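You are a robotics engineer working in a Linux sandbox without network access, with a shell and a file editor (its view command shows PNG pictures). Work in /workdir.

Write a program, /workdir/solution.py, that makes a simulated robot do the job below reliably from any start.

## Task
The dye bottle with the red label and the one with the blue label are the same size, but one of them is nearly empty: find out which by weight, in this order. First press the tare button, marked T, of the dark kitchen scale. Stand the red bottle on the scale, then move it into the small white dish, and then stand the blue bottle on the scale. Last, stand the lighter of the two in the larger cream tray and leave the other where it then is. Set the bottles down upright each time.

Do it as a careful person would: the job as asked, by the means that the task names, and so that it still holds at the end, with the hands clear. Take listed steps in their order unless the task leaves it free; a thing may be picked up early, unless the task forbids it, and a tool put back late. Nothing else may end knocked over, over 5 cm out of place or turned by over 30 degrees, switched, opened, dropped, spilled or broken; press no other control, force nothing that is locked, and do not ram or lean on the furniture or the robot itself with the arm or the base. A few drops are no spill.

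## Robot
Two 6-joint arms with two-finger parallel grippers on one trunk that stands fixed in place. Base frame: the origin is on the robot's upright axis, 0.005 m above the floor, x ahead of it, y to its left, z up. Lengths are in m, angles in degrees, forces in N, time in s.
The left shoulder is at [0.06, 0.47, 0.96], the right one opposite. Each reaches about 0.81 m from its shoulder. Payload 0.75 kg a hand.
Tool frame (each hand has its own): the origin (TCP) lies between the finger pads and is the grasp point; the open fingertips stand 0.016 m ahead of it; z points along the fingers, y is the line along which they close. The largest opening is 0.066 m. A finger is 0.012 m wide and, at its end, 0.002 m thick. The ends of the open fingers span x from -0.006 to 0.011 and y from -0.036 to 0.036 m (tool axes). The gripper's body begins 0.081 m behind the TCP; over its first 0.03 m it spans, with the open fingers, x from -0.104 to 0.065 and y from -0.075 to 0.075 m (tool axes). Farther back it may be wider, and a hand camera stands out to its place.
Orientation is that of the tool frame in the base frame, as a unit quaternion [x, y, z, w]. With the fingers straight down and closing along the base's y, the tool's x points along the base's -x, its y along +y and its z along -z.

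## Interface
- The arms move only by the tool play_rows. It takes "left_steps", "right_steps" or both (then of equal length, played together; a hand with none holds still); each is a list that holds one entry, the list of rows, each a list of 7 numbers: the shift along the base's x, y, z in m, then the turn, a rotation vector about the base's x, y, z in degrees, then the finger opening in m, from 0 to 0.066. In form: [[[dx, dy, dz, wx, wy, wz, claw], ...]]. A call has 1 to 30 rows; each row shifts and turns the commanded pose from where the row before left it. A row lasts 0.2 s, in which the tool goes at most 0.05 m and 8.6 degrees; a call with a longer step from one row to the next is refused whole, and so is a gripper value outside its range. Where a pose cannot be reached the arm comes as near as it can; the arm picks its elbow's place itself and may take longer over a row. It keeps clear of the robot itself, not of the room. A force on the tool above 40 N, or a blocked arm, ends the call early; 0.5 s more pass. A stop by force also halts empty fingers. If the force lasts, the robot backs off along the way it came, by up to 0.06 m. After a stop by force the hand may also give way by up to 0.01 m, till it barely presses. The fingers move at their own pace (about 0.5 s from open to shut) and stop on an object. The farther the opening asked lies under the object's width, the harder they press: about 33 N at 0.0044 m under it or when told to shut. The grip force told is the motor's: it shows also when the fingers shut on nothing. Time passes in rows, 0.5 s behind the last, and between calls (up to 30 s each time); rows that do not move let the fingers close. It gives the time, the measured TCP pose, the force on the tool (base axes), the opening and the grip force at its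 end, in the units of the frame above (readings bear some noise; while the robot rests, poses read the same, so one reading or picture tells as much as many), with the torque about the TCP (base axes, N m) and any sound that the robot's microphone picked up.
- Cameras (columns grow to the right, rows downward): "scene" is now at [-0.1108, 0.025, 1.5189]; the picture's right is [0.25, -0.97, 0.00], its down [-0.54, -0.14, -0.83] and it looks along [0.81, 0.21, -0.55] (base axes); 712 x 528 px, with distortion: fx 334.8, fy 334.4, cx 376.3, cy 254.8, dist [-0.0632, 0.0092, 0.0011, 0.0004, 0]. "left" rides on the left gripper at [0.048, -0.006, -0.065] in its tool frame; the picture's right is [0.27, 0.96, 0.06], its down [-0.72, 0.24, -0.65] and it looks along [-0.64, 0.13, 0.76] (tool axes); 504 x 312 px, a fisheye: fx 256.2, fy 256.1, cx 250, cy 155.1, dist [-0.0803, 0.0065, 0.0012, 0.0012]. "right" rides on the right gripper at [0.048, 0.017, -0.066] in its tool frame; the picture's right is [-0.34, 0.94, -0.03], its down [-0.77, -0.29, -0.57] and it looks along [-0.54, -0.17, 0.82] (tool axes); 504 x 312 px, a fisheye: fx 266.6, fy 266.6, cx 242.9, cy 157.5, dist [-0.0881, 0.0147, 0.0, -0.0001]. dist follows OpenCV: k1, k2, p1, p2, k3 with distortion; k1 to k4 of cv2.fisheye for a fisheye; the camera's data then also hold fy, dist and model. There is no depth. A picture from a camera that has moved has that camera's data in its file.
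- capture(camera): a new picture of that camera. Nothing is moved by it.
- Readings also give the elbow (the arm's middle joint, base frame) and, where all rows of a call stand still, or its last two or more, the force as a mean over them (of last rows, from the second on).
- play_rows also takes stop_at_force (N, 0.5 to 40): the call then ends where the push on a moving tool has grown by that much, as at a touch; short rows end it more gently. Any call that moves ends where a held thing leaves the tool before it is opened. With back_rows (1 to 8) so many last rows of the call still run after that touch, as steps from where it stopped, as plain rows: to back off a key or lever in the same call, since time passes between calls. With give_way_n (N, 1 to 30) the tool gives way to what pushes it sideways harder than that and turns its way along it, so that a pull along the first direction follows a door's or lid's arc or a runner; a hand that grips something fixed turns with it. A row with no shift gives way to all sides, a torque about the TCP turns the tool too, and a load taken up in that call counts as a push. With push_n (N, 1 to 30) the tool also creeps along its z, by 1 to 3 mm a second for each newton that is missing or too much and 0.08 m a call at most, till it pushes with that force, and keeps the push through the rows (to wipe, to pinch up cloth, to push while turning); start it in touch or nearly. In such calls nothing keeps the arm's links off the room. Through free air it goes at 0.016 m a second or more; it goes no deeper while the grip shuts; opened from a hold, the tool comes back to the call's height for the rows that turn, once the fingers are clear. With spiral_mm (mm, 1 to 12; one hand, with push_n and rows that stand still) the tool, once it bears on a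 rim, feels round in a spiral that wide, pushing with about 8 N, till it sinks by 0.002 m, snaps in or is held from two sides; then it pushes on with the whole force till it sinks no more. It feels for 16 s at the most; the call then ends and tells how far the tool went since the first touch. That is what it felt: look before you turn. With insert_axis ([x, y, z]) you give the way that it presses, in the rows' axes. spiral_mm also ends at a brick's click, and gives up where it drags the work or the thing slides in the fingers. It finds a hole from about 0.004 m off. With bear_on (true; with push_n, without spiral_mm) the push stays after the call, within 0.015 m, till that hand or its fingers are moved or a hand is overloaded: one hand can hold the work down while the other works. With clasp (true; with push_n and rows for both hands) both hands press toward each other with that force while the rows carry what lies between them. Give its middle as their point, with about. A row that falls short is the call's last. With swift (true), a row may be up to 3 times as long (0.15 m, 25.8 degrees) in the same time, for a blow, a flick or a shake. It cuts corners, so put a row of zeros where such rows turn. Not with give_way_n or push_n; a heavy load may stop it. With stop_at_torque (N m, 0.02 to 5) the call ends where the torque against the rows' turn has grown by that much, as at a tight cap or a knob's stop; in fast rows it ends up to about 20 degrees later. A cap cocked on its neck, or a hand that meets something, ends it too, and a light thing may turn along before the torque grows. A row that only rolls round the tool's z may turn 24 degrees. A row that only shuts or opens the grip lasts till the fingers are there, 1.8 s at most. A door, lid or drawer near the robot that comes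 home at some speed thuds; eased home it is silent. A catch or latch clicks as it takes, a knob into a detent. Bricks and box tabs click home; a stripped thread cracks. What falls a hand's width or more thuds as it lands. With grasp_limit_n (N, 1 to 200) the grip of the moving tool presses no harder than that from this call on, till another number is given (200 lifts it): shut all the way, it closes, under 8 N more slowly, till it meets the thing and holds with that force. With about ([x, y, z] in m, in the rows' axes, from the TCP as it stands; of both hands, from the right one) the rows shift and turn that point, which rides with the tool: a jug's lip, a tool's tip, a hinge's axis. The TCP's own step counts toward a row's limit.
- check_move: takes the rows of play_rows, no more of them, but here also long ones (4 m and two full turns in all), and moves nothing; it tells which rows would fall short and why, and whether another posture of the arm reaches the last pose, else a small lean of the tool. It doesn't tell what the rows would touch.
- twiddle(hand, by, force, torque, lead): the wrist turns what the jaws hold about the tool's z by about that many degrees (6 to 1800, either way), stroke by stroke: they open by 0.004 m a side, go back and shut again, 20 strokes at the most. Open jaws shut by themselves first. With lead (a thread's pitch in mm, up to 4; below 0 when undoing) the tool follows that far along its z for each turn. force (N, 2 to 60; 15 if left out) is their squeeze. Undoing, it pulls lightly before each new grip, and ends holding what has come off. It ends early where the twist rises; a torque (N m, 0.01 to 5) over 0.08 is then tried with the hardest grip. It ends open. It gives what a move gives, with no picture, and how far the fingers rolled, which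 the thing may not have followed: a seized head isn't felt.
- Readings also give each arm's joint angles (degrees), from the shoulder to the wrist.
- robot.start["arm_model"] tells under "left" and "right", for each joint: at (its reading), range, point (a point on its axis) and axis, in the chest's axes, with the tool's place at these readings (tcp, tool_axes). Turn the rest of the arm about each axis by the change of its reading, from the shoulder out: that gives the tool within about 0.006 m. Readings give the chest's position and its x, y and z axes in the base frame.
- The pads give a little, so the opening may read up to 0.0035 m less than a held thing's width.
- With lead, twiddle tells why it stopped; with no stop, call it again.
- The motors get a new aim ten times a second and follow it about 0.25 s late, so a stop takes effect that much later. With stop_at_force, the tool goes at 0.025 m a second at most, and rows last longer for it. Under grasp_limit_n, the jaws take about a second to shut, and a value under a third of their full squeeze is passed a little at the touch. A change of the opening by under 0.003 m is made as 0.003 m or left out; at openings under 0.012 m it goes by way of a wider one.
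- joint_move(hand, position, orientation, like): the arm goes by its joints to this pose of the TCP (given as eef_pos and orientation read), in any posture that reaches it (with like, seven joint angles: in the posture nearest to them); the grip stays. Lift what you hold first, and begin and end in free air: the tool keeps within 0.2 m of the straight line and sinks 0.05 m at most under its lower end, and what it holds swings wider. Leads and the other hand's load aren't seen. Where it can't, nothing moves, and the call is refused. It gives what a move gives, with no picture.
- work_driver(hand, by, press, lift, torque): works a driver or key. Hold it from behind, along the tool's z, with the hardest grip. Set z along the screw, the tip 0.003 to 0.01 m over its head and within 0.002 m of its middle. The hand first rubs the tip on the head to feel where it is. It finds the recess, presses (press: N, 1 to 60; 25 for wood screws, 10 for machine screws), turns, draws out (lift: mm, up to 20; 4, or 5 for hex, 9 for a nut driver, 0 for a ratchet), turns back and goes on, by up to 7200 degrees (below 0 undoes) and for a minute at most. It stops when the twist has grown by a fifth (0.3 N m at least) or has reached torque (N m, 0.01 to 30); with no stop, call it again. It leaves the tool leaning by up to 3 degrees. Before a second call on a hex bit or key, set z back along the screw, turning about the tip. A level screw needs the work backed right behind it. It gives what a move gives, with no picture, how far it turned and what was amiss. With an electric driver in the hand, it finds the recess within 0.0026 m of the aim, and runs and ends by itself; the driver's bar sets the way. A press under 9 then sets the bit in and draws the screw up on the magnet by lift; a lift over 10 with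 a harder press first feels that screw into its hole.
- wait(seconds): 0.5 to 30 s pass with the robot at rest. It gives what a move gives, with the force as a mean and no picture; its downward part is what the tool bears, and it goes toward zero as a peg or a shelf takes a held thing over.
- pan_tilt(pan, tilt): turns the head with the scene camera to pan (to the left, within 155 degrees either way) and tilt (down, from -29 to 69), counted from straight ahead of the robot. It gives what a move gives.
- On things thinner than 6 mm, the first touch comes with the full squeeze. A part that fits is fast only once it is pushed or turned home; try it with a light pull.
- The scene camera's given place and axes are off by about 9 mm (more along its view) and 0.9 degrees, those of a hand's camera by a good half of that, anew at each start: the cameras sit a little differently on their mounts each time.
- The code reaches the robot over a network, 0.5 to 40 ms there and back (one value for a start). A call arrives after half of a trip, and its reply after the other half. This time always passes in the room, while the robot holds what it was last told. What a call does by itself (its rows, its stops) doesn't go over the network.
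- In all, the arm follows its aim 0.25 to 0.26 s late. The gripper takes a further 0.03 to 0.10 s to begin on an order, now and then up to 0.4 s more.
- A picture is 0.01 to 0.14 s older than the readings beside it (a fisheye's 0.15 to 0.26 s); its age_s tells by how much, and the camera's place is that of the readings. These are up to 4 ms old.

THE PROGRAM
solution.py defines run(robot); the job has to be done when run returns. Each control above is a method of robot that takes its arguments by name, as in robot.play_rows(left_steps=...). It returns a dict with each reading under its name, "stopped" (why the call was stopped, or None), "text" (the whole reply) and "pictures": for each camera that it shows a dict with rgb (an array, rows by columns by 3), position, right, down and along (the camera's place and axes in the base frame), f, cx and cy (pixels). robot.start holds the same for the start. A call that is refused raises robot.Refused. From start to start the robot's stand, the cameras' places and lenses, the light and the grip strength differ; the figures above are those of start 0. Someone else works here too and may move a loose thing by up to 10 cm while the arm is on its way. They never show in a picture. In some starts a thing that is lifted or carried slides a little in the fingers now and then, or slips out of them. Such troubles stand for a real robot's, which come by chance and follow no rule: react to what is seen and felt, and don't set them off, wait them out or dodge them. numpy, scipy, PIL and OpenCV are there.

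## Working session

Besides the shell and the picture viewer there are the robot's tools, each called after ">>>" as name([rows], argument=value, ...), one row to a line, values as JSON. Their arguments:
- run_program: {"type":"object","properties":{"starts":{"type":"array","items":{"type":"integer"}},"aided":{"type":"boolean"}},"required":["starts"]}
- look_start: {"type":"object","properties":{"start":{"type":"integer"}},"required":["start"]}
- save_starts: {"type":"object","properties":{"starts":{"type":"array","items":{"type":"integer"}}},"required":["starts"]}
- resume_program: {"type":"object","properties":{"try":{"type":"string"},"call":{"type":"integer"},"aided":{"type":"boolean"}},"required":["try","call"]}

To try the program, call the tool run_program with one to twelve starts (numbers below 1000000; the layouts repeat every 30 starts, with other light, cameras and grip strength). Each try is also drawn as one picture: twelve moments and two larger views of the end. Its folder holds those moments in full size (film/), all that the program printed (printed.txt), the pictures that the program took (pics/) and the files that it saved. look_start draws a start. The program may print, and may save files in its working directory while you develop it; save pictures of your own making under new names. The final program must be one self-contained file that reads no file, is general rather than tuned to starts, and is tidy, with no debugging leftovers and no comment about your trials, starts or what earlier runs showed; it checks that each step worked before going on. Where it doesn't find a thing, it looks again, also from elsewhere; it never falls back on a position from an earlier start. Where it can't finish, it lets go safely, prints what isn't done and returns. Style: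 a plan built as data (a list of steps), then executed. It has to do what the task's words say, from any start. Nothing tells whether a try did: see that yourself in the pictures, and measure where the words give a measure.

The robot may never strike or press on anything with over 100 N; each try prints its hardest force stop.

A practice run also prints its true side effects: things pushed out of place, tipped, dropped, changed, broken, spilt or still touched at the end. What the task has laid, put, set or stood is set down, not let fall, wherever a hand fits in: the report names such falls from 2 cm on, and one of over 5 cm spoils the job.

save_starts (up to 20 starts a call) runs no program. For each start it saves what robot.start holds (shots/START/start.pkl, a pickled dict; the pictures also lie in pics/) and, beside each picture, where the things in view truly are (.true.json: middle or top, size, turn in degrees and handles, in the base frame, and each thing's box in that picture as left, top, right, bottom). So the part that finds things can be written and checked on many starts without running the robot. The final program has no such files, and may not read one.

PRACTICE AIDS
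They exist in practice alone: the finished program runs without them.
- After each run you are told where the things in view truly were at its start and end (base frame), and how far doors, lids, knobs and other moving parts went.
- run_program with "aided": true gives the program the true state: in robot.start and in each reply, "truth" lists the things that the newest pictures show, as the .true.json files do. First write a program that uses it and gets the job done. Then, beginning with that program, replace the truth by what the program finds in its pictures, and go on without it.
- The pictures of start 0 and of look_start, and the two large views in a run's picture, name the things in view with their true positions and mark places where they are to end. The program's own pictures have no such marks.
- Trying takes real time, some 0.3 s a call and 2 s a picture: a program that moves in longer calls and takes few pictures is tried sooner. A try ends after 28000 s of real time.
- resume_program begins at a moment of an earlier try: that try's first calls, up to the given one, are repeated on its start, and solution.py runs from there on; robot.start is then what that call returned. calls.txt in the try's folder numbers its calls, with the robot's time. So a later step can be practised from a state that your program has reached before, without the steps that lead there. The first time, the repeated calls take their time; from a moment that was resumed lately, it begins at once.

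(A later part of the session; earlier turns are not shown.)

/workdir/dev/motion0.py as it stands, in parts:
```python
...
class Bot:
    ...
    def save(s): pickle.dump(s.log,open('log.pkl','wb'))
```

```bash
cd /workdir && sed -n '/- the pictures\|- vision\|- pictures/,/^class World/p' solution.py | head -5; grep -v '#DEV' src/c_vision.py; grep -v '#DEV' src/e_display.py
```

```text
# ---------------------------------------------------------------------------------------- pictures

def sample(image, pixels):
    flat = np.ascontiguousarray(pixels, np.float32).reshape(len(pixels), -1, 2)
    return cv2.remap(image, flat, None, cv2.INTER_LINEAR).reshape(pixels.shape[:-1])


# ------------------------------------------------------------------------------------ shape models
# An edge sample is a row of 9: its point, its tangent and the way to its darker or paler side.

def samples(points, tangent, outward):
    return np.column_stack(np.broadcast_arrays(points, tangent, outward))


def stroke(start, end, outward, count):
    start, end = np.array(start, float), np.array(end, float)
    along = (np.arange(count)[:, None] + 0.5) / count
    return samples(start + along * (end - start), unit(end - start), outward)


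def sides(half, corner):
    """The straight sides of a rounded rectangle: their two ends and their outward normal."""
    for k, way in itertools.product((0, 1), (1, -1)):
        out, span = np.eye(3)[k] * way, np.eye(3)[1 - k] * (half[1 - k] - corner)
        yield out * half[k] + [-span, span], out


def flat_edges(name, eye):
    """For an eye in the thing's axes: the scale's outline and display, or the rim of tray or dish."""
    edges = []
    for ends, out in sides(HALF_SIZE[name], CORNER[name]):
        if name == "scale":
            height = 0.0125 if (eye - ends[0]) @ out > 0 else 0.017
            edges.append(stroke(*ends - out * 0.0005 + UP * height, -out, 12))
        else:
            edges.append(stroke(*ends - out * WALL / 2 + UP * FLAT_HEIGHT, out, 14))
    if name == "scale":
        edges += [stroke(*ends + DISPLAY, out, 8) for ends, out in sides(DISPLAY_HALF, 0.003)]
    return np.concatenate(edges)


def finger_edges(width):
    """The outline of the two fingertips as their own camera sees it, in tool axes."""
    edges = []
    for side in (1, -1):
        def at(x, y, z):
            return [x, side * (width / 2 + y), z]
        edges += [stroke(at(-0.004, 0.0015, 0.016), at(0.004, 0.0015, 0.016), [0, 0, -1], 4),
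                  stroke(at(-0.0057, 0.0016, 0.013), at(-0.0144, 0.0038, -0.014), [1, 0, 0], 8),
                  stroke(at(0.0058, 0.0038, 0.014), at(0.0097, 0.0114, -0.004), [0, -side, 0], 8)]
    return np.concatenate(edges)


def finger_corners(width, side):
    corners = [(x * half, side * (width / 2 + y), z) for x in (1, -1) for half, y, z in
               ((0.006, 0.002, 0.016), (0.021, 0.002, -0.06), (0.018, 0.034, -0.04), (0.02, 0.05, -0.06))]
    return np.array(corners)


CAP_HULL = np.concatenate([ring(CAP_RADIUS, CAP_HALF), ring(CAP_RADIUS, -CAP_HALF)])
NECK_HULL = np.concatenate([ring(0.016, -CAP_HALF), ring(BODY_RADIUS, SHOULDER), ring(BODY_RADIUS, LABEL_TOP)])
LABEL_HULL = np.concatenate([ring(BODY_RADIUS, LABEL_TOP), ring(BODY_RADIUS, LABEL_FOOT)])
BASE_HULL = np.concatenate([ring(BODY_RADIUS, LABEL_FOOT), ring(BODY_RADIUS, FOOT)])


def bottle_parts(eye):
    """A bottle's convex parts, each with whether it is coloured, the farthest from the eye first."""
    parts = [(BASE_HULL, False), (LABEL_HULL, True), (NECK_HULL, False), (CAP_HULL, True)]
    return sorted(parts, key=lambda part: -abs(np.clip(eye[2], part[0][-1, 2], part[0][0, 2]) - eye[2]))


def bottle_edges(eye):
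    """The borders of a bottle's cap and label for an eye in the bottle's axes, hidden ones included."""
    edges = []
    for radius, top, foot in ((CAP_RADIUS, CAP_HALF, -CAP_HALF), (BODY_RADIUS, LABEL_TOP, LABEL_FOOT)):
        radial = ring(1, 0, 48)
        facing = np.sum(unit(eye - radial * radius - UP * top) * radial, 1)
        for height, way in ((top, 1), (foot, -1)):
            points, tangent = radial * radius + UP * height, np.cross(UP, radial)
            beyond = np.sign((eye[2] - height) * way)
            if height == CAP_HALF:
                shown, outward = facing * beyond < 0, radial
            else:
                shown, outward = facing > (0 if radius == CAP_RADIUS else 0.12), -beyond * radial
            edges.append(samples(points, tangent, outward)[shown])
        if norm(eye[:2]) > 2 * radius:
            for side in (1, -1):
                out = turn(UP * (heading(eye) + side * np.arccos(radius / norm(eye[:2]))))[:, 0]
                edges.append(stroke(out * radius + UP * (top - 0.003), out * radius + UP * (foot + 0.003),
                                    out, 3 if radius == CAP_RADIUS else 10))
    return np.concatenate(edges)


# ---------------------------------------------------------------------------------------- pictures

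def sample(image, pixels):
    flat = np.ascontiguousarray(pixels, np.float32).reshape(len(pixels), -1, 2)
    return cv2.remap(image, flat, None, cv2.INTER_LINEAR).reshape(pixels.shape[:-1])


class View:
    """One picture with its lens. A hand's camera is carried by the tool, the scene camera by itself."""

    def __init__(self, camera, picture, arm=None):
        self.camera, self.arm = camera, arm
        self.focal = np.array([picture["f"], picture.get("fy", picture["f"])])
        self.centre = np.array([picture["cx"], picture["cy"]])
        self.dist = np.r_[picture.get("dist", ()), np.zeros(5)]
        self.fisheye = picture.get("model") == "fisheye"
        self.pos = np.array(picture["position"], float)
        self.rot = Rotation.from_matrix(np.transpose([picture[k] for k in ("right", "down", "along")])).as_matrix()
        self.carrier = (arm.pos, arm.rot) if arm else (self.pos, self.rot)
        self.mount = (self.pos - self.carrier[0]) @ self.carrier[1], self.carrier[1].T @ self.rot
        self.tool = self.carrier

        red, green, blue = cv2.split(cv2.GaussianBlur(np.asarray(picture["rgb"], np.float32), (0, 0), 0.6))
        self.grey = (red + 2 * green + blue) / 4
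        self.tint = {"red": red - green - self.grey / 5, "blue": blue - red - self.grey / 5, "yellow": red - blue}
        warmth, bright = np.log((red + green + 20) / (2 * blue + 20)), np.percentile(self.grey, 82)
        warmth -= np.percentile(warmth[self.grey >= bright], 40)
        self.pale = (abs(warmth) < 0.3) & (abs(red - green) < 0.3 * self.grey) & (self.grey > 0.3 * bright)
        self.coloured = {
            "red": (red > 1.45 * green + 12) & (red > 1.2 * blue + 8) & (green < blue + 0.16 * red),
            "blue": (blue > 1.25 * red + 12) & (blue > 1.1 * green + 4),
            "yellow": (green > 1.45 * blue + 12) & (red > 0.9 * green) & (green > 0.55 * red),
            "tray": (warmth > 0.1) & (warmth < 0.6) & (self.grey > 0.4 * bright),
            "dish": (abs(warmth) < 0.1) & (self.grey > 0.4 * bright),
            "table": (abs(warmth) < 0.1) & (self.grey > 0.8 * bright)}
        rows, columns = np.indices(self.grey.shape)
        reach = 0.475 * self.grey.shape[1] if self.fisheye else np.inf
        self.lit = (np.hypot(columns - self.centre[0], rows - self.centre[1]) < reach).astype(np.uint8)
        self.lit[:3], self.lit[-3:], self.lit[:, :3], self.lit[:, -3:] = 0, 0, 0, 0
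        self.clear = self.lit

    def correct(self, mount_error, carrier_error):
        self.tool = self.carrier[0] + carrier_error[:3], self.carrier[1] @ turn(carrier_error[3:])
        self.pos = carry(self.tool, self.mount[0] + self.mount[1] @ mount_error[:3])
        self.rot = self.tool[1] @ self.mount[1] @ turn(mount_error[3:])

    def project(self, points):
        x, y, z = np.moveaxis((points - self.pos) @ self.rot, -1, 0)
        d = self.dist
        if self.fisheye:
            r = np.hypot(x, y) + 1e-12
            t = np.minimum(np.arctan2(r, z), 1.8)
            gain = t * (1 + t**2 * (d[0] + t**2 * (d[1] + t**2 * (d[2] + t**2 * d[3])))) / r
            u, v = x * gain, y * gain
        else:
            z = np.maximum(z, 0.45 * np.hypot(x, y) + 1e-9)
            x, y = x / z, y / z
            r2 = x * x + y * y
            gain = 1 + r2 * (d[0] + r2 * (d[1] + r2 * d[4]))
            u = x * gain + 2 * d[2] * x * y + d[3] * (r2 + 2 * x * x)
            v = y * gain + 2 * d[3] * x * y + d[2] * (r2 + 2 * y * y)
        return np.stack([u, v], -1) * self.focal + self.centre

    def rays(self, pixels):
        seen = ((pixels - self.centre) / self.focal).reshape(-1, 1, 2)
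        plain = (cv2.fisheye.undistortPoints(seen, np.eye(3), self.dist[:4]) if self.fisheye
                 else cv2.undistortPoints(seen, np.eye(3), self.dist[:5]))
        return plain.reshape(pixels.shape) @ self.rot[:, :2].T + self.rot[:, 2]

    def point_at(self, pixel, height):
        """Where the ray through a pixel meets the level plane at this height; None if it doesn't."""
        ray = self.rays(pixel)
        if ray[2] > -0.05 or height > self.pos[2]:
            return None
        return self.pos + ray * (height - self.pos[2]) / ray[2]

    def blobs(self, colour):
        """The middles of the largest patches of a colour."""
        _, _, stats, middles = cv2.connectedComponentsWithStats(self.clear & self.coloured[colour])
        areas = stats[1:, cv2.CC_STAT_AREA]
        return [middles[k + 1] for k in np.argsort(-areas)[:20] if areas[k] > 40]

    def paint(self, image, points, value, border=0):
        hull = cv2.convexHull(np.round(self.project(points)).astype(np.int32))
        cv2.fillConvexPoly(image, hull, value)
        if border:
            cv2.polylines(image, [hull], True, value, 2 * border)

    def draw_bottle(self, frame):
        """An image with 1 where the bottle is white and 2 where it is coloured."""
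        image = np.zeros_like(self.lit)
        for hull, coloured in bottle_parts((self.pos - frame[0]) @ frame[1]):
            self.paint(image, carry(frame, hull), 2 if coloured else 1)
        return image

    def normals(self, frame, edges):
        """Each sample's pixel and its outward normal in the picture."""
        at, ahead, beside = (self.project(carry(frame, edges[:, :3] + 1e-3 * shift))
                             for shift in (0, edges[:, 3:6], edges[:, 6:9]))
        normal = unit(ahead - at)[:, ::-1] * [1, -1]
        return at, normal * np.where(np.sum((beside - at) * normal, 1) < 0, -1, 1)[:, None]

    def trace(self, image, frame, edges, window, contrast):
        """Look across each sample for the real edge. Gives its pixel, its normal and whether it is there."""
        at, normal = self.normals(frame, edges)
        steps = np.arange(-window, window + 0.1, 0.5)
        tangent = (normal[:, ::-1] * [1, -1])[:, None]

        def profile(shift):
            pixels = at[:, None] + normal[:, None] * (steps + shift)[:, None]
            return sum(sample(image, pixels + k * tangent) for k in (-1, 0, 1)) / 3

        answer = profile(-1.2) - profile(1.2)
        best = np.argmax(answer * np.exp(-0.5 * (steps / window)**2), 1)
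        index = np.clip(best, 1, len(steps) - 2)
        before, peak, after = (answer[np.arange(len(at)), index + k] for k in (-1, 0, 1))
        curve = np.minimum(before - 2 * peak + after, -1e-6)
        shift = steps[index] + 0.5 * np.clip(0.5 * (before - after) / curve, -1, 1)
        return at + normal * shift[:, None], normal, (best == index) & (peak > contrast)


def search_flat(view, name, table, middle, radius, expected=None):
    """The poses of a flat thing that best suit the edges of the picture as laid out on the table."""
    cell = 0.002 if radius < 0.4 else 0.0035
    count = int((radius + norm(HALF_SIZE[name])) / cell)
    axis = np.arange(-count, count + 1) * cell
    grid = np.stack(np.broadcast_arrays(axis[None, :], axis[:, None], 0.0), -1)
    pixels = view.project(grid + [middle[0], middle[1], table + FLAT_HEIGHT])
    plan = np.dstack([np.log(cv2.GaussianBlur(sample(view.grey, pixels), (0, 0), 0.6) + 20),
                      cv2.erode(sample(view.clear, pixels), np.ones((3, 3), np.uint8)),
                      sample(view.clear * view.coloured.get(name, False), pixels)])
    span = int(radius / cell) - 1
    inside = np.s_[count - span:count + span + 1, count - span:count + span + 1]
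    distance = norm(grid[inside], axis=-1)
    folds, slop, inset = (1, 4, 0.8) if name == "scale" else (2, 0, 0)
    peaks = []
    for yaw in (expected or 0) + np.arange(-180 // folds, 180 // folds, 3) * DEGREE:
        grey, known, colour = cv2.split(cv2.warpAffine(
            plan, cv2.getRotationMatrix2D((count, count), yaw / DEGREE, 1), plan.shape[:2]))
        edges = flat_edges(name, (view.pos - [middle[0], middle[1], table]) @ turn(UP * yaw))
        answers = {}
        score = np.zeros(distance.shape, np.float32)
        for edge in edges:
            dx, dy = int(edge[6]), int(edge[7])
            if (dx, dy) not in answers:
                before, behind = (np.roll(grey, (way * dy, way * dx), (0, 1)) for way in (-2, 2))
                step = 4 * (grey - before) if name == "scale" else 7 * (2 * grey - before - behind)
                step = np.where(known > 0.5, np.clip(step, -0.3, 1), 0.3)
                answers[dx, dy] = (step + cv2.dilate(step, np.ones((1 + slop * abs(dy), 1 + slop * abs(dx))))) / 2
            x, y = np.round(edge[:2] / cell - inset * edge[6:8]).astype(int) + count
            score += answers[dx, dy][y - span:y + span + 1, x - span:x + span + 1]
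        colour = cv2.blur(colour, tuple(int(2 * half / cell) for half in HALF_SIZE[name]))[inside]
        score = score / len(edges) + 0.3 * colour - (distance > radius)
        if expected is not None:
            turned = np.sin((yaw - expected) * folds / 2) * 2 / folds
            score += 0.06 * np.exp(-0.5 * ((distance / 0.015)**2 + (turned / 0.15)**2))
        peak = np.unravel_index(np.argmax(score), score.shape)
        peaks.append((score[peak], np.r_[(turn(UP * yaw) @ grid[inside][peak])[:2] + middle[:2], 0, 0, 0, yaw]))
    poses = []
    for _, pose in sorted(peaks, key=lambda peak: -peak[0]):
        if all(norm((pose - other)[:2]) > 0.015 or np.cos((pose - other)[5] * folds) < 0 for other in poses):
            poses.append(pose)
    return poses[:4]


def flat_looks_right(view, name, frame, expected):
    """Whether the thing's face has its colours. Where it is not expected, much of the face has to show."""
    def patch(image, middle, half):
        grid = itertools.product(np.linspace(-0.85, 0.85, 9), repeat=2)
        pixels = view.project(carry(frame, middle + [(x * half[0], y * half[1], 0) for x, y in grid]))
        return sample(image.astype(np.float32), pixels)[sample(view.clear, pixels) > 0]

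    if name == "scale":
        display, pan = patch(view.grey, DISPLAY, DISPLAY_HALF), patch(view.grey, PAN, (0.08, 0.09))
        return expected or min(len(display), len(pan)) > 25 and np.percentile(display, 70) > 1.2 * np.median(pan)
    cream, white = (patch(view.coloured[colour], UP * FLAT_HEIGHT, HALF_SIZE[name]) for colour in ("tray", "dish"))
    if (cream.sum() > len(cream) / 2) != (name == "tray"):
        return False
    return expected or len(cream) > 25 and np.mean(cream + white) > 0.3


def shading_match(view, name, middle):
    """A measure, from 0 to 1, of how well the faces and shadows of tray or dish explain the picture, whatever
    the light. It is given as a function of the thing's frame, which has to be near this middle."""
    outline = np.clip(view.project(middle + ring(norm(HALF_SIZE[name]) + 0.025, 0.008)), 0, view.grey.shape[::-1])
    pixel_size = norm(middle - view.pos) / view.focal[0]
    stride = max(1, 0.0016 / pixel_size)
    pixels = np.dstack(np.meshgrid(*map(np.arange, outline.min(0) // 1, outline.max(0) + 4 * stride, [stride] * 2)))
    rays = view.rays(pixels)
    slopes = rays / np.maximum(-rays[..., 2:], 0.05)
    grey = cv2.GaussianBlur(sample(view.grey + view.tint["yellow"] * (name == "tray") * 0.8, pixels), (0, 0), 0.8)
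    clear = cv2.erode(sample(view.clear, pixels), np.ones((3, 3), np.uint8)) > 0
    weight = (cv2.GaussianBlur(np.sum(np.square(np.gradient(grey)), 0) * clear, (0, 0), 5) + 0.5)**-0.5

    def within(distance):
        return np.clip(0.5 - distance / (1.3 * stride * pixel_size), 0, 1)

    def match(frame):
        eye, ways = (view.pos - frame[0]) @ frame[1], slopes @ frame[1]

        def crossing(height):
            """How far outside the walls each ray is at this height, and how much they face along x there."""
            x, y = (abs(eye[k] + ways[..., k] * (eye[2] - height)) - HALF_SIZE[name][k] + CORNER[name] for k in (0, 1))
            inside, x, y = np.minimum(np.maximum(x, y), 0), np.maximum(x, 0), np.maximum(y, 0)
            return np.hypot(x, y) + inside - CORNER[name], x / (x + y + 1e-6)

        (top, top_x), (base, base_x), (foot, _) = map(crossing, (0.0175, 0.0055, 0.0025))
        body, opening = within(top), within(top + WALL)
        floor, outer = opening * within(base + WALL), (1 - body) * within(np.minimum(foot, crossing(0.009)[0]))
        inner, table = opening - floor, 1 - body - outer
        along_x = inner * base_x + outer * top_x
        shades = [table, floor, inner, outer, along_x, inner + outer - along_x,
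                  inner * np.clip(top / (top - base - 1e-6), 0, 1) + outer * np.clip(top / (top - foot + 1e-6), 0, 1),
                  table * np.exp(-abs(foot) / 0.01), floor * np.exp(-abs(base) / 0.01)]
        layers = np.dstack([cv2.GaussianBlur(np.float32(shade), (0, 0), 1.1) for shade in shades] + [-grey])
        used = (clear & (np.minimum(foot, top) < 0.012) & (np.maximum(base, top) > -0.015))[1:, 1:]
        steps = np.concatenate([(layers[1:, 1:] - other)[used] * weight[1:, 1:, None][used]
                                for other in (layers[:-1, 1:], layers[1:, :-1])])
        if len(steps) < 500:
            return 0.0
        model, seen = np.float64(steps[:, :-1]), steps[:, -1]
        root = np.linalg.cholesky(model.T @ model + 0.001 * np.eye(len(shades)))
        depths = nnls(root.T, np.linalg.solve(root, model.T @ seen))[0]
        return seen @ model @ depths / (seen @ seen + 1)

    return match


def bottle_match(view, name, frame):
    """How well a bottle at this pose covers its colour in the picture, from 0 to 1."""
    drawn = view.draw_bottle(frame)
    x, y, w, h = cv2.boundingRect(drawn)
    if not w:
        return 0.0
    pad = 2 + min(w, h) // 6
    box = np.s_[max(y - pad, 0):y + h + pad, max(x - pad, 0):x + w + pad]
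    drawn, clear = drawn[box], view.clear[box] > 0
    near = cv2.dilate(drawn, np.ones((2 * pad + 1,) * 2, np.uint8)) > 0
    model, seen = (drawn == 2) & clear, view.coloured[name][box] & near & clear
    white = (drawn == 1) & clear
    whiteness = (np.sum(white & view.pale[box]) + 1) / (np.sum(white) + 1)
    return np.sum(model & seen) / max(np.sum(model | seen), 0.4 * np.sum(drawn == 2), 150) * min(whiteness + 0.3, 1)


def climb(score, guess, steps):
    """Improve a guess by ever smaller steps along those of its entries that have one."""
    best, size = score(guess), 1
    for _ in range(14):
        before = best
        for k, way in itertools.product(np.flatnonzero(steps), (1, -1)):
            trial = guess + np.eye(6)[k] * steps[k] * size * way
            value = score(trial)
            if value > best:
                best, guess = value, trial
        size /= 1 if best > before + 0.005 else 2
        if size < 0.2:
            break
    return best, guess


# ------------------------------------------------------------------------------------- the filter

class Belief:
    """Mean and covariance of named blocks of six numbers: a shift and a rotation vector."""

    def __init__(self, names, mean=None, cov=None):
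        self.index = {name: slice(6 * k, 6 * k + 6) for k, name in enumerate(names)}
        self.mean = np.zeros(6 * len(names)) if mean is None else mean
        self.cov = np.zeros((6 * len(names),) * 2) if cov is None else cov

    def __getitem__(self, name):
        return self.mean[self.index[name]]

    def copy(self):
        return Belief(self.index, self.mean.copy(), self.cov.copy())

    def reset(self, name, mean, spread):
        self.fade(name, 0, spread)
        self[name][:] = mean

    def fade(self, name, keep, spread):
        """Keep only a share of what is known of a block; the rest is chance of this spread."""
        block = self.index[name]
        for part in self.mean[block], self.cov[block, :], self.cov[:, block]:
            part *= keep
        self.loosen(name, np.multiply(spread, np.sqrt(1 - keep**2)))

    def loosen(self, name, spread):
        self.cov[self.index[name], self.index[name]] += np.diag(np.square(spread))

    @property
    def table(self):
        return self["table"][2]

    def frame_of(self, pose):
        return pose[:3] + UP * self.table, turn(pose[3:])

    def frame(self, name):
        return self.frame_of(self[name])

    def tool_error(self, hand):
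        return self[hand, "wrist"] + self[hand, "posture"]

    def correct(self, view):
        view.correct(self[view.camera, "mount"], self.tool_error(view.camera) if view.arm else np.zeros(6))

    def fitted(self, view, name, points, pixels, normals, tolerance):
        """The belief after seeing these points of a thing on these edges, its cost and the misses."""
        blocks = [(view.camera, "mount")]
        if name != "fingers":
            blocks += [name, "table"] + [(view.camera, part) for part in ("wrist", "posture") if view.arm]
        active = np.r_[tuple(self.index[block] for block in blocks)]
        active = active[np.diag(self.cov)[active] > 0]
        prior = self.cov[np.ix_(active, active)]
        stiffness = np.linalg.inv(prior)
        after = self.copy()

        def misses(change):
            after.mean[active] = self.mean[active] + change
            after.correct(view)
            frame = view.tool if name == "fingers" else after.frame(name)
            return np.sum((view.project(carry(frame, points)) - pixels) * normals, 1)

        noise = 1.8 if view.arm else 1.2
        if name in BOTTLES:  # their model is good to a millimetre, which is several pixels close up
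            noise = np.hypot(noise, 0.001 * view.focal[0] / norm(self.frame(name)[0] - view.pos))
        change = np.zeros(len(active))
        for soft in (30, 4, 1.5, 1):
            miss = misses(change)
            slope = np.transpose([misses(change + nudge) - miss for nudge in np.eye(len(active)) * 1e-6]) * 1e6
            weighted = slope.T / (1 + (miss / (tolerance * soft))**2) / noise**2
            posterior = np.linalg.inv(stiffness + weighted @ slope)
            change = posterior @ weighted @ (slope @ change - miss)
        miss = misses(change)
        gain = self.cov[:, active] @ stiffness
        after.mean = self.mean + gain @ change
        after.cov = self.cov - gain @ (prior - posterior) @ gain.T
        after.cov = (after.cov + after.cov.T) / 2
        cost = change @ stiffness @ change + np.sum(np.log1p((miss / tolerance)**2)) * (tolerance / noise)**2
        return after, cost, miss


# ------------------------------------------------------------------------------------- the display

# Each sign of the display's type: its advance and one pen stroke x, y, x, y ... in hundredths of the size.
GLYPHS = {
    "0": (56, (28, 64, 16, 59, 11, 44, 11, 25, 16, 10, 28, 5, 40, 10, 45, 25, 45, 44, 40, 59, 28, 64)),
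    "1": (56, (11, 53, 27, 64, 30, 64, 30, 5, 11, 5, 48, 5)),
    "2": (56, (11, 52, 16, 61, 28, 64, 40, 61, 44, 50, 39, 39, 18, 21, 9, 5, 47, 5)),
    "3": (56, (11, 54, 17, 62, 28, 64, 39, 61, 43, 51, 37, 39, 25, 35, 39, 32, 45, 20, 40, 8, 28, 5, 15, 8, 10, 16)),
    "4": (56, (39, 4, 39, 64, 35, 64, 6, 20, 50, 19)),
    "5": (56, (44, 63, 14, 63, 12, 34, 20, 39, 31, 41, 42, 36, 46, 23, 41, 9, 28, 5, 16, 7, 11, 14)),
    "6": (56, (43, 57, 38, 63, 29, 64, 17, 59, 11, 42, 12, 20, 18, 8, 29, 5, 40, 9, 45, 22, 41, 35, 30, 40, 13, 31)),
    "7": (56, (9, 63, 46, 63, 33, 42, 25, 23, 22, 4)),
    "8": (56, (16, 41, 12, 51, 17, 62, 28, 65, 39, 62, 44, 51, 40, 41, 15, 31, 10, 20, 15, 8, 28, 4, 41, 8, 46, 20,
               41, 31, 16, 41)),
    "9": (56, (13, 12, 18, 6, 27, 5, 39, 10, 45, 27, 44, 49, 38, 61, 27, 64, 16, 60, 11, 47, 15, 34, 26, 29, 43, 38)),
    "g": (61, (48, 49, 47, 34, 40, 45, 28, 49, 15, 43, 11, 27, 15, 11, 27, 6, 41, 11, 48, 30, 48, -1, 43, -13,
               30, -16, 18, -14, 13, -9)),
    "-": (33, (9, 26, 24, 26)),
    " ": (28, ()),
}


def draw_text(text):
    """The display's face with this text, at two pixels a millimetre and without its border."""
    width = sum(GLYPHS[sign][0] for sign in text)
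    size = min(1.74, 420 / width)
    face, left = np.zeros((176, 440), np.float32), 220 - size * width / 2
    for advance, pen in map(GLYPHS.get, text):
        points = np.reshape(pen, (-1, 2)) * [size, -size] + [left, 128]
        cv2.polylines(face, [np.round(points).astype(np.int32)], False, 1, round(12 * size))
        left += advance * size
    return cv2.GaussianBlur(cv2.resize(face, (110, 44), interpolation=cv2.INTER_AREA), (0, 0), 1.8)


def read_display(view, scale):
    """The grams that the scale shows; None if the display is hidden, too small or not legible."""
    x, y = np.meshgrid((np.arange(116) - 57.5) * 0.0005, (23.5 - np.arange(48)) * 0.0005)
    pixels = view.project(carry(scale, DISPLAY + np.dstack([x, y, np.zeros_like(x)])))
    zoom = np.linalg.svd([pixels[24, 60] - pixels[24, 58], pixels[26, 58] - pixels[24, 58]], compute_uv=False)
    if sample(view.clear, pixels).mean() < 0.98 or zoom.min() < 0.6:
        return None
    ink = -sample(view.grey, pixels)

    def likeness(number):
        return cv2.matchTemplate(ink, draw_text(number + " g"), cv2.TM_CCOEFF_NORMED).max()

    readings = []
    for number in ("8", "88", "888", "8888", "-8", "-88", "-888"):
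        for k in 2 * [k for k, sign in enumerate(number) if sign != "-"]:
            number = max((number[:k] + digit + number[k + 1:] for digit in "0123456789"), key=likeness)
        readings.append(number)
    best = max(readings, key=likeness)
    return int(best) if likeness(best) > 0.8 else None
```

>>> run_program(starts=[270,272,273,275,276,278,279,281,282,284,286,287], aided=false)

```text
start 270: the program ran to its end; ended at 178 s after 154 calls; force stops 0; side effects: none; picture: runs/030_start270/film.png
truly, at the start (base frame, m): kitchen scale tare button middle [0.338, 0.173, 0.924], slid to -0.0 (shut 0.0, open 0.002); dye bottle middle [0.555, 0.006, 0.968], turned 119.0 degrees; kitchen scale pan top [0.45, 0.137, 0.923], turned -136.0 degrees; gem dish top [0.639, 0.083, 0.908], turned 144.0 degrees; dye bottle middle [0.5, 0.32, 0.968], turned 151.0 degrees; finished work tray top [0.582, 0.251, 0.908], turned 133.0 degrees; dye bottle cap middle [0.5, 0.32, 1.026], turned 151.0 degrees; kitchen scale middle [0.437, 0.15, 0.914], turned -136.0 degrees; finished work tray middle [0.582, 0.251, 0.914], turned 133.0 degrees; dye bottle cap middle [0.555, 0.006, 1.026], turned 119.0 degrees; gem dish middle [0.639, 0.083, 0.914], turned 144.0 degrees
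truly, at the end (base frame, m): kitchen scale tare button middle [0.338, 0.173, 0.924], slid to -0.0 (shut 0.0, open 0.002); dye bottle middle [0.582, 0.25, 0.972], turned 140.0 degrees; kitchen scale pan top [0.45, 0.137, 0.923], turned -136.0 degrees; gem dish top [0.639, 0.083, 0.908], turned 144.0 degrees; dye bottle middle [0.45, 0.136, 0.986], turned 129.0 degrees; finished work tray top [0.582, 0.251, 0.908], turned 133.0 degrees
truly, parts that move: kitchen scale tare button slides from 0 (shut) to 2 (open) mm: -0 at the start, -0 to 2 on the way, -0 at the end
The red bottle weighs 71 g.
The blue bottle weighs 196 g.
Done.

start 272: the program ran to its end; ended at 170 s after 149 calls; force stops 0; side effects: none; picture: runs/030_start272/film.png
truly, at the start (base frame, m): kitchen scale tare button middle [0.326, 0.168, 0.937], slid to -0.0 (shut 0.0, open 0.002); dye bottle middle [0.542, 0.007, 0.981], turned 128.0 degrees; kitchen scale pan top [0.439, 0.133, 0.936], turned -135.0 degrees; gem dish top [0.613, 0.065, 0.921], turned 132.0 degrees; dye bottle middle [0.472, 0.294, 0.981], turned 149.0 degrees; finished work tray top [0.576, 0.247, 0.921], turned 133.0 degrees; dye bottle cap middle [0.472, 0.294, 1.039], turned 149.0 degrees; kitchen scale middle [0.426, 0.146, 0.927], turned -135.0 degrees; dye bottle cap middle [0.542, 0.007, 1.039], turned 128.0 degrees; finished work tray middle [0.576, 0.247, 0.927], turned 133.0 degrees; gem dish middle [0.613, 0.065, 0.927], turned 132.0 degrees
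truly, at the end (base frame, m): kitchen scale tare button middle [0.326, 0.168, 0.937], slid to -0.0 (shut 0.0, open 0.002); dye bottle middle [0.578, 0.247, 0.985], turned 149.0 degrees; kitchen scale pan top [0.439, 0.133, 0.936], turned -135.0 degrees; gem dish top [0.613, 0.066, 0.921], turned 132.0 degrees; dye bottle middle [0.439, 0.133, 0.999], turned 130.0 degrees; finished work tray top [0.576, 0.247, 0.921], turned 133.0 degrees
truly, parts that move: kitchen scale tare button slides from 0 (shut) to 2 (open) mm: -0 at the start, -0 to 2 on the way, -0 at the end
The red bottle weighs 71 g.
The blue bottle weighs 196 g.
Done.

start 273: the program ran to its end; ended at 224 s after 170 calls; force stops 0; side effects: none; picture: runs/030_start273/film.png
truly, at the start (base frame, m): kitchen scale tare button middle [0.302, -0.16, 0.92], slid to -0.0 (shut 0.0, open 0.002); dye bottle middle [0.299, -0.417, 0.964], turned 93.0 degrees; kitchen scale pan top [0.342, -0.271, 0.919], turned 172.0 degrees; gem dish top [0.395, -0.451, 0.904], turned 97.0 degrees; dye bottle middle [0.494, -0.2, 0.964], turned 94.0 degrees; finished work tray top [0.513, -0.315, 0.904], turned 74.0 degrees; dye bottle cap middle [0.299, -0.417, 1.022], turned 93.0 degrees; kitchen scale middle [0.345, -0.253, 0.91], turned 172.0 degrees; gem dish middle [0.395, -0.451, 0.91], turned 97.0 degrees; dye bottle cap middle [0.494, -0.2, 1.022], turned 94.0 degrees; finished work tray middle [0.513, -0.315, 0.91], turned 74.0 degrees; dye bottle cap middle [0.579, -0.494, 1.022], turned 87.0 degrees; dye bottle middle [0.579, -0.494, 0.964], turned 87.0 degrees
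truly, at the end (base frame, m): kitchen scale tare button middle [0.302, -0.16, 0.92], slid to -0.0 (shut 0.0, open 0.002); dye bottle middle [0.514, -0.315, 0.968], turned 102.0 degrees; kitchen scale pan top [0.342, -0.271, 0.919], turned 172.0 degrees; gem dish top [0.395, -0.451, 0.904], turned 97.0 degrees; dye bottle middle [0.343, -0.27, 0.982], turned 97.0 degrees; finished work tray top [0.513, -0.315, 0.904], turned 74.0 degrees; dye bottle cap middle [0.579, -0.494, 1.022], turned 87.0 degrees; gem dish middle [0.395, -0.451, 0.91], turned 97.0 degrees; dye bottle cap middle [0.343, -0.27, 1.04], turned 97.0 degrees; dye bottle middle [0.579, -0.494, 0.964], turned 87.0 degrees; dye bottle cap middle [0.514, -0.315, 1.026], turned 102.0 degrees
truly, parts that move: kitchen scale tare button slides from 0 (shut) to 2 (open) mm: -0 at the start, -0 to 2 on the way, -0 at the end
Trouble with 'stand the red bottle on the scale and read its weight': the bottle slipped out of the fingers.
The red bottle weighs 71 g.
The blue bottle weighs 196 g.
Done.

start 275: the program ran to its end; ended at 172 s after 148 calls; force stops 0; side effects: none; picture: runs/030_start275/film.png
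truly, at the start (base frame, m): kitchen scale tare button middle [0.332, 0.128, 0.938], slid to -0.0 (shut 0.0, open 0.002); dye bottle middle [0.532, -0.047, 0.982], turned 152.0 degrees; kitchen scale pan top [0.444, 0.09, 0.937], turned -136.0 degrees; gem dish top [0.619, 0.042, 0.922], turned 141.0 degrees; dye bottle middle [0.496, 0.262, 0.982], turned 120.0 degrees; finished work tray top [0.592, 0.201, 0.922], turned 115.0 degrees; dye bottle cap middle [0.496, 0.262, 1.04], turned 120.0 degrees; kitchen scale middle [0.431, 0.103, 0.928], turned -136.0 degrees; dye bottle cap middle [0.532, -0.047, 1.04], turned 152.0 degrees; finished work tray middle [0.592, 0.201, 0.928], turned 115.0 degrees; gem dish middle [0.619, 0.042, 0.928], turned 141.0 degrees
truly, at the end (base frame, m): kitchen scale tare button middle [0.332, 0.128, 0.938], slid to -0.0 (shut 0.0, open 0.002); dye bottle middle [0.592, 0.199, 0.986], turned 174.0 degrees; kitchen scale pan top [0.444, 0.09, 0.937], turned -136.0 degrees; gem dish top [0.619, 0.042, 0.922], turned 141.0 degrees; dye bottle middle [0.445, 0.09, 1.0], turned 101.0 degrees; finished work tray top [0.592, 0.201, 0.922], turned 115.0 degrees
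truly, parts that move: kitchen scale tare button slides from 0 (shut) to 2 (open) mm: -0 at the start, -0 to 2 on the way, -0 at the end
The red bottle weighs 71 g.
The blue bottle weighs 196 g.
Done.

start 276: the program ran to its end; ended at 203 s after 165 calls; force stops 0; side effects: none; picture: runs/030_start276/film.png
truly, at the start (base frame, m): kitchen scale tare button middle [0.324, 0.2, 0.92], slid to -0.0 (shut 0.0, open 0.002); dye bottle middle [0.535, 0.048, 0.964], turned 152.0 degrees; kitchen scale pan top [0.432, 0.153, 0.919], turned -141.0 degrees; gem dish top [0.611, 0.098, 0.904], turned 144.0 degrees; dye bottle middle [0.483, 0.348, 0.964], turned 159.0 degrees; finished work tray top [0.572, 0.291, 0.904], turned 125.0 degrees; dye bottle cap middle [0.483, 0.348, 1.022], turned 159.0 degrees; kitchen scale middle [0.421, 0.167, 0.91], turned -141.0 degrees; finished work tray middle [0.572, 0.291, 0.91], turned 125.0 degrees; dye bottle cap middle [0.535, 0.048, 1.022], turned 152.0 degrees; gem dish middle [0.611, 0.098, 0.91], turned 144.0 degrees
truly, at the end (base frame, m): kitchen scale tare button middle [0.324, 0.2, 0.92], slid to -0.0 (shut 0.0, open 0.002); dye bottle middle [0.574, 0.293, 0.968], turned 174.0 degrees; kitchen scale pan top [0.432, 0.153, 0.919], turned -141.0 degrees; gem dish top [0.611, 0.098, 0.904], turned 144.0 degrees; dye bottle middle [0.431, 0.153, 0.982], turned 119.0 degrees; finished work tray top [0.572, 0.291, 0.904], turned 125.0 degrees
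truly, parts that move: kitchen scale tare button slides from 0 (shut) to 2 (open) mm: -0 at the start, -0 to 2 on the way, -0 at the end
The red bottle weighs 71 g.
Trouble with 'stand the blue bottle on the scale and read its weight': the bottle slipped out of the fingers.
The blue bottle weighs 196 g.
Done.

start 278: the program ran to its end; ended at 169 s after 146 calls; force stops 0; side effects: none; picture: runs/030_start278/film.png
truly, at the start (base frame, m): kitchen scale tare button middle [0.302, 0.163, 0.921], slid to -0.0 (shut 0.0, open 0.002); dye bottle middle [0.52, 0.024, 0.965], turned 151.0 degrees; kitchen scale pan top [0.418, 0.147, 0.92], turned -126.0 degrees; gem dish top [0.584, 0.09, 0.905], turned 160.0 degrees; dye bottle middle [0.45, 0.32, 0.965], turned 152.0 degrees; finished work tray top [0.559, 0.251, 0.905], turned 140.0 degrees; dye bottle cap middle [0.45, 0.32, 1.023], turned 152.0 degrees; kitchen scale middle [0.404, 0.157, 0.911], turned -126.0 degrees; dye bottle cap middle [0.52, 0.024, 1.023], turned 151.0 degrees; finished work tray middle [0.559, 0.251, 0.911], turned 140.0 degrees; gem dish middle [0.584, 0.09, 0.911], turned 160.0 degrees; dye bottle cap middle [0.741, 0.21, 1.023], turned 142.0 degrees; dye bottle middle [0.741, 0.21, 0.965], turned 142.0 degrees
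truly, at the end (base frame, m): kitchen scale tare button middle [0.302, 0.163, 0.921], slid to -0.0 (shut 0.0, open 0.002); dye bottle middle [0.559, 0.251, 0.969], turned 172.0 degrees; kitchen scale pan top [0.418, 0.147, 0.92], turned -126.0 degrees; gem dish top [0.584, 0.09, 0.905], turned 160.0 degrees; dye bottle middle [0.415, 0.147, 0.983], turned 132.0 degrees; finished work tray top [0.559, 0.251, 0.905], turned 140.0 degrees
truly, parts that move: kitchen scale tare button slides from 0 (shut) to 2 (open) mm: -0 at the start, -0 to 2 on the way, -0 at the end
The red bottle weighs 71 g.
The blue bottle weighs 196 g.
Done.

start 279: the program ran to its end; ended at 249 s after 185 calls; force stops 0; side effects: none; picture: runs/030_start279/film.png
truly, at the start (base frame, m): kitchen scale tare button middle [0.348, -0.17, 0.922], slid to -0.0 (shut 0.0, open 0.002); dye bottle middle [0.367, -0.423, 0.965], turned 97.0 degrees; kitchen scale pan top [0.405, -0.273, 0.921], turned -179.0 degrees; gem dish top [0.476, -0.449, 0.906], turned 97.0 degrees; dye bottle middle [0.563, -0.201, 0.965], turned 105.0 degrees; finished work tray top [0.576, -0.301, 0.906], turned 89.0 degrees; dye bottle cap middle [0.367, -0.423, 1.023], turned 97.0 degrees; kitchen scale middle [0.405, -0.255, 0.912], turned -179.0 degrees; dye bottle cap middle [0.563, -0.201, 1.023], turned 105.0 degrees; gem dish middle [0.476, -0.449, 0.912], turned 97.0 degrees; finished work tray middle [0.576, -0.301, 0.912], turned 89.0 degrees
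truly, at the end (base frame, m): kitchen scale tare button middle [0.348, -0.17, 0.922], slid to -0.0 (shut 0.0, open 0.002); dye bottle middle [0.575, -0.297, 0.969], turned 111.0 degrees; kitchen scale pan top [0.405, -0.273, 0.921], turned -179.0 degrees; gem dish top [0.476, -0.449, 0.906], turned 97.0 degrees; dye bottle middle [0.405, -0.271, 0.983], turned 107.0 degrees; finished work tray top [0.576, -0.301, 0.906], turned 89.0 degrees; gem dish middle [0.476, -0.449, 0.912], turned 97.0 degrees; dye bottle cap middle [0.405, -0.271, 1.041], turned 107.0 degrees; dye bottle cap middle [0.653, -0.496, 1.023], turned 88.0 degrees
truly, parts that move: kitchen scale tare button slides from 0 (shut) to 2 (open) mm: -0 at the start, -0 to 2 on the way, -0 at the end
The red bottle weighs 71 g.
Trouble with 'move the red bottle into the dish': the bottle slipped out of the fingers.
The blue bottle weighs 196 g.
Done.

start 281: the program ran to its end; ended at 260 s after 191 calls; force stops 0; side effects: none; picture: runs/030_start281/film.png
truly, at the start (base frame, m): kitchen scale tare button middle [0.349, -0.191, 0.938], slid to -0.0 (shut 0.0, open 0.002); dye bottle middle [0.342, -0.44, 0.981], turned 74.0 degrees; kitchen scale pan top [0.398, -0.298, 0.937], turned 177.0 degrees; gem dish top [0.458, -0.46, 0.922], turned 85.0 degrees; dye bottle middle [0.548, -0.234, 0.981], turned 76.0 degrees; finished work tray top [0.567, -0.344, 0.922], turned 84.0 degrees; dye bottle cap middle [0.342, -0.44, 1.039], turned 74.0 degrees; kitchen scale middle [0.399, -0.28, 0.928], turned 177.0 degrees; dye bottle cap middle [0.548, -0.234, 1.039], turned 76.0 degrees; gem dish middle [0.458, -0.46, 0.928], turned 85.0 degrees; finished work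 tray middle [0.567, -0.344, 0.928], turned 84.0 degrees; dye bottle cap middle [0.623, -0.534, 1.039], turned 84.0 degrees
truly, at the end (base frame, m): kitchen scale tare button middle [0.349, -0.191, 0.938], slid to -0.0 (shut 0.0, open 0.002); dye bottle middle [0.567, -0.345, 0.985], turned 84.0 degrees; kitchen scale pan top [0.398, -0.298, 0.937], turned 177.0 degrees; gem dish top [0.458, -0.46, 0.922], turned 85.0 degrees; dye bottle middle [0.399, -0.297, 0.999], turned 77.0 degrees; finished work tray top [0.567, -0.344, 0.922], turned 84.0 degrees; dye bottle cap middle [0.399, -0.297, 1.057], turned 77.0 degrees; dye bottle cap middle [0.623, -0.534, 1.039], turned 84.0 degrees; gem dish middle [0.458, -0.46, 0.928], turned 85.0 degrees; dye bottle cap middle [0.567, -0.345, 1.043], turned 84.0 degrees; dye bottle middle [0.623, -0.534, 0.981], turned 84.0 degrees
truly, parts that move: kitchen scale tare button slides from 0 (shut) to 2 (open) mm: -0 at the start, -0 to 2 on the way, -0 at the end
The red bottle weighs 71 g.
The blue bottle weighs 196 g.
Done.

start 282: the program ran to its end; ended at 178 s after 151 calls; force stops 0; side effects: none; picture: runs/030_start282/film.png
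truly, at the start (base frame, m): kitchen scale tare button middle [0.339, -0.314, 0.932], slid to -0.0 (shut 0.0, open 0.002); dye bottle middle [0.349, -0.574, 0.975], turned 103.0 degrees; kitchen scale pan top [0.384, -0.423, 0.931], turned 175.0 degrees; gem dish top [0.431, -0.603, 0.916], turned 73.0 degrees; dye bottle middle [0.527, -0.347, 0.975], turned 84.0 degrees; finished work tray top [0.563, -0.457, 0.916], turned 106.0 degrees; kitchen scale middle [0.386, -0.405, 0.922], turned 175.0 degrees; dye bottle cap middle [0.527, -0.347, 1.033], turned 84.0 degrees; dye bottle cap middle [0.349, -0.574, 1.033], turned 103.0 degrees; finished work tray middle [0.563, -0.457, 0.922], turned 106.0 degrees; gem dish middle [0.431, -0.603, 0.922], turned 73.0 degrees
truly, at the end (base frame, m): kitchen scale tare button middle [0.339, -0.314, 0.932], slid to -0.0 (shut 0.0, open 0.002); dye bottle middle [0.564, -0.46, 0.979], turned 124.0 degrees; kitchen scale pan top [0.384, -0.423, 0.931], turned 175.0 degrees; gem dish top [0.431, -0.603, 0.916], turned 73.0 degrees; dye bottle middle [0.387, -0.423, 0.993], turned 78.0 degrees; finished work tray top [0.563, -0.457, 0.916], turned 106.0 degrees; dye bottle cap middle [0.387, -0.423, 1.051], turned 78.0 degrees; gem dish middle [0.431, -0.603, 0.922], turned 73.0 degrees; dye bottle cap middle [0.564, -0.46, 1.037], turned 124.0 degrees; dye bottle cap middle [0.632, -0.639, 1.033], turned 89.0 degrees; kitchen scale middle [0.386, -0.405, 0.922], turned 175.0 degrees; dye bottle middle [0.632, -0.639, 0.975], turned 89.0 degrees; finished work tray middle [0.563, -0.457, 0.922], turned 106.0 degrees
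truly, parts that move: kitchen scale tare button slides from 0 (shut) to 2 (open) mm: -0 at the start, -0 to 2 on the way, -0 at the end
The red bottle weighs 71 g.
The blue bottle weighs 196 g.
Done.

start 284: the program ran to its end; ended at 212 s after 159 calls; force stops 0; side effects: none; picture: runs/030_start284/film.png
truly, at the start (base frame, m): kitchen scale tare button middle [0.355, -0.185, 0.921], slid to -0.0 (shut 0.0, open 0.002); dye bottle middle [0.337, -0.454, 0.964], turned 71.0 degrees; kitchen scale pan top [0.373, -0.302, 0.92], turned 161.0 degrees; gem dish top [0.444, -0.488, 0.905], turned 88.0 degrees; dye bottle middle [0.556, -0.237, 0.964], turned 82.0 degrees; finished work tray top [0.56, -0.363, 0.905], turned 77.0 degrees; dye bottle cap middle [0.337, -0.454, 1.022], turned 71.0 degrees; kitchen scale middle [0.379, -0.285, 0.911], turned 161.0 degrees; gem dish middle [0.444, -0.488, 0.911], turned 88.0 degrees; dye bottle cap middle [0.556, -0.237, 1.022], turned 82.0 degrees; finished work tray middle [0.56, -0.363, 0.911], turned 77.0 degrees; dye bottle cap middle [0.618, -0.538, 1.022], turned 84.0 degrees; dye bottle middle [0.618, -0.538, 0.964], turned 84.0 degrees
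truly, at the end (base frame, m): kitchen scale tare button middle [0.355, -0.185, 0.921], slid to -0.0 (shut 0.0, open 0.002); dye bottle middle [0.56, -0.364, 0.968], turned 78.0 degrees; kitchen scale pan top [0.373, -0.302, 0.92], turned 161.0 degrees; gem dish top [0.444, -0.488, 0.905], turned 88.0 degrees; dye bottle middle [0.372, -0.302, 0.982], turned 86.0 degrees; finished work tray top [0.56, -0.363, 0.905], turned 77.0 degrees; dye bottle cap middle [0.372, -0.302, 1.04], turned 86.0 degrees; gem dish middle [0.444, -0.488, 0.911], turned 88.0 degrees; dye bottle cap middle [0.618, -0.538, 1.022], turned 84.0 degrees; dye bottle cap middle [0.56, -0.364, 1.026], turned 78.0 degrees; dye bottle middle [0.618, -0.538, 0.964], turned 84.0 degrees
truly, parts that move: kitchen scale tare button slides from 0 (shut) to 2 (open) mm: -0 at the start, -0 to 2 on the way, -0 at the end
The red bottle weighs 71 g.
The blue bottle weighs 196 g.
Done.

start 286: the program ran to its end; ended at 169 s after 145 calls; force stops 0; side effects: none; picture: runs/030_start286/film.png
truly, at the start (base frame, m): kitchen scale tare button middle [0.377, 0.174, 0.936], slid to -0.0 (shut 0.0, open 0.002); dye bottle middle [0.577, -0.006, 0.979], turned 148.0 degrees; kitchen scale pan top [0.486, 0.128, 0.935], turned -141.0 degrees; gem dish top [0.661, 0.065, 0.92], turned 128.0 degrees; dye bottle middle [0.521, 0.287, 0.979], turned 126.0 degrees; finished work tray top [0.629, 0.221, 0.92], turned 127.0 degrees; dye bottle cap middle [0.521, 0.287, 1.037], turned 126.0 degrees; kitchen scale middle [0.474, 0.142, 0.926], turned -141.0 degrees; dye bottle cap middle [0.577, -0.006, 1.037], turned 148.0 degrees; finished work tray middle [0.629, 0.221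, 0.926], turned 127.0 degrees
truly, at the end (base frame, m): kitchen scale tare button middle [0.377, 0.174, 0.936], slid to -0.0 (shut 0.0, open 0.002); dye bottle middle [0.629, 0.219, 0.983], turned 166.0 degrees; kitchen scale pan top [0.486, 0.128, 0.935], turned -141.0 degrees; gem dish top [0.661, 0.065, 0.92], turned 128.0 degrees; dye bottle middle [0.484, 0.128, 0.997], turned 109.0 degrees; finished work tray top [0.629, 0.221, 0.92], turned 127.0 degrees
truly, parts that move: kitchen scale tare button slides from 0 (shut) to 2 (open) mm: -0 at the start, -0 to 2 on the way, -0 at the end
The red bottle weighs 71 g.
The blue bottle weighs 196 g.
Done.

start 287: the program ran to its end; ended at 172 s after 143 calls; force stops 0; side effects: none; picture: runs/030_start287/film.png
truly, at the start (base frame, m): kitchen scale tare button middle [0.318, 0.085, 0.925], slid to -0.0 (shut 0.0, open 0.002); dye bottle middle [0.534, -0.046, 0.968], turned 136.0 degrees; kitchen scale pan top [0.435, 0.072, 0.924], turned -124.0 degrees; gem dish top [0.612, 0.037, 0.909], turned 158.0 degrees; dye bottle middle [0.47, 0.246, 0.968], turned 144.0 degrees; finished work tray top [0.582, 0.189, 0.909], turned 148.0 degrees; dye bottle cap middle [0.47, 0.246, 1.026], turned 144.0 degrees; kitchen scale middle [0.42, 0.082, 0.915], turned -124.0 degrees; dye bottle cap middle [0.534, -0.046, 1.026], turned 136.0 degrees; finished work tray middle [0.582, 0.189, 0.915], turned 148.0 degrees; gem dish middle [0.612, 0.037, 0.915], turned 158.0 degrees
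truly, at the end (base frame, m): kitchen scale tare button middle [0.318, 0.085, 0.925], slid to -0.0 (shut 0.0, open 0.002); dye bottle middle [0.582, 0.191, 0.972], turned 154.0 degrees; kitchen scale pan top [0.435, 0.072, 0.924], turned -124.0 degrees; gem dish top [0.612, 0.037, 0.909], turned 158.0 degrees; dye bottle middle [0.434, 0.07, 0.986], turned 126.0 degrees; finished work tray top [0.582, 0.189, 0.909], turned 148.0 degrees
truly, parts that move: kitchen scale tare button slides from 0 (shut) to 2 (open) mm: -0 at the start, -0 to 2 on the way, -0 at the end
The red bottle weighs 71 g.
The blue bottle weighs 196 g.
Done.
```

```bash
cd /workdir && cp solution.py dev/final_v2.py && cat > dev/seq.py <<'E'
# scene pictures of tries, cropped round the work
import sys,glob,json,numpy as np,cv2
from PIL import Image, ImageDraw
W,H=170,150; N=9
rows=[]
for r in sys.argv[1:]:
    fs=sorted(glob.glob(f'/workdir/runs/{r}/pics/*scene.png'))
    ims=[]
    cx=cy=None
    for f in fs[::-1]:
        a=np.array(Image.open(f).convert('RGB'))
        if cx is None:
            b=a.astype(int); m=(b[...,2]>1.5*b[...,0]+15)&(b[...,2]>1.3*b[...,1]); g=cv2.blur(np.float32(a.mean(2)),(61,61))
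            s=cv2.blur(np.float32(m),(15,15))*cv2.blur(np.float32((b[...,0]>1.8*b[...,1]+15)&(b[...,1]<b[...,2]+12)),(81,81))*g; cy,cx=np.unravel_index(s.argmax(),s.shape)
        im=Image.fromarray(a).crop((cx-80,cy-90,cx+90,cy+60)); ImageDraw.Draw(im).text((2,2),r[-3:]+' '+f[-13:-10],fill='yellow'); ims.insert(0,im)
    rows+=[ims[i:i+N] for i in range(0,len(ims),N)]
m=Image.new('RGB',(W*N,H*len(rows)))
for j,row in enumerate(rows):
    for i,im in enumerate(row): m.paste(im,(i*W,j*H))
m.save('/workdir/dev/m.png')
E
python3 dev/seq.py 030_start273 030_start276 030_start279 030_start281; head -3 runs/030_start281/calls.txt | cut -c1-200
```

```text
1 5.6 s play_rows
2 12.2 s play_rows
3 13.9 s play_rows
```

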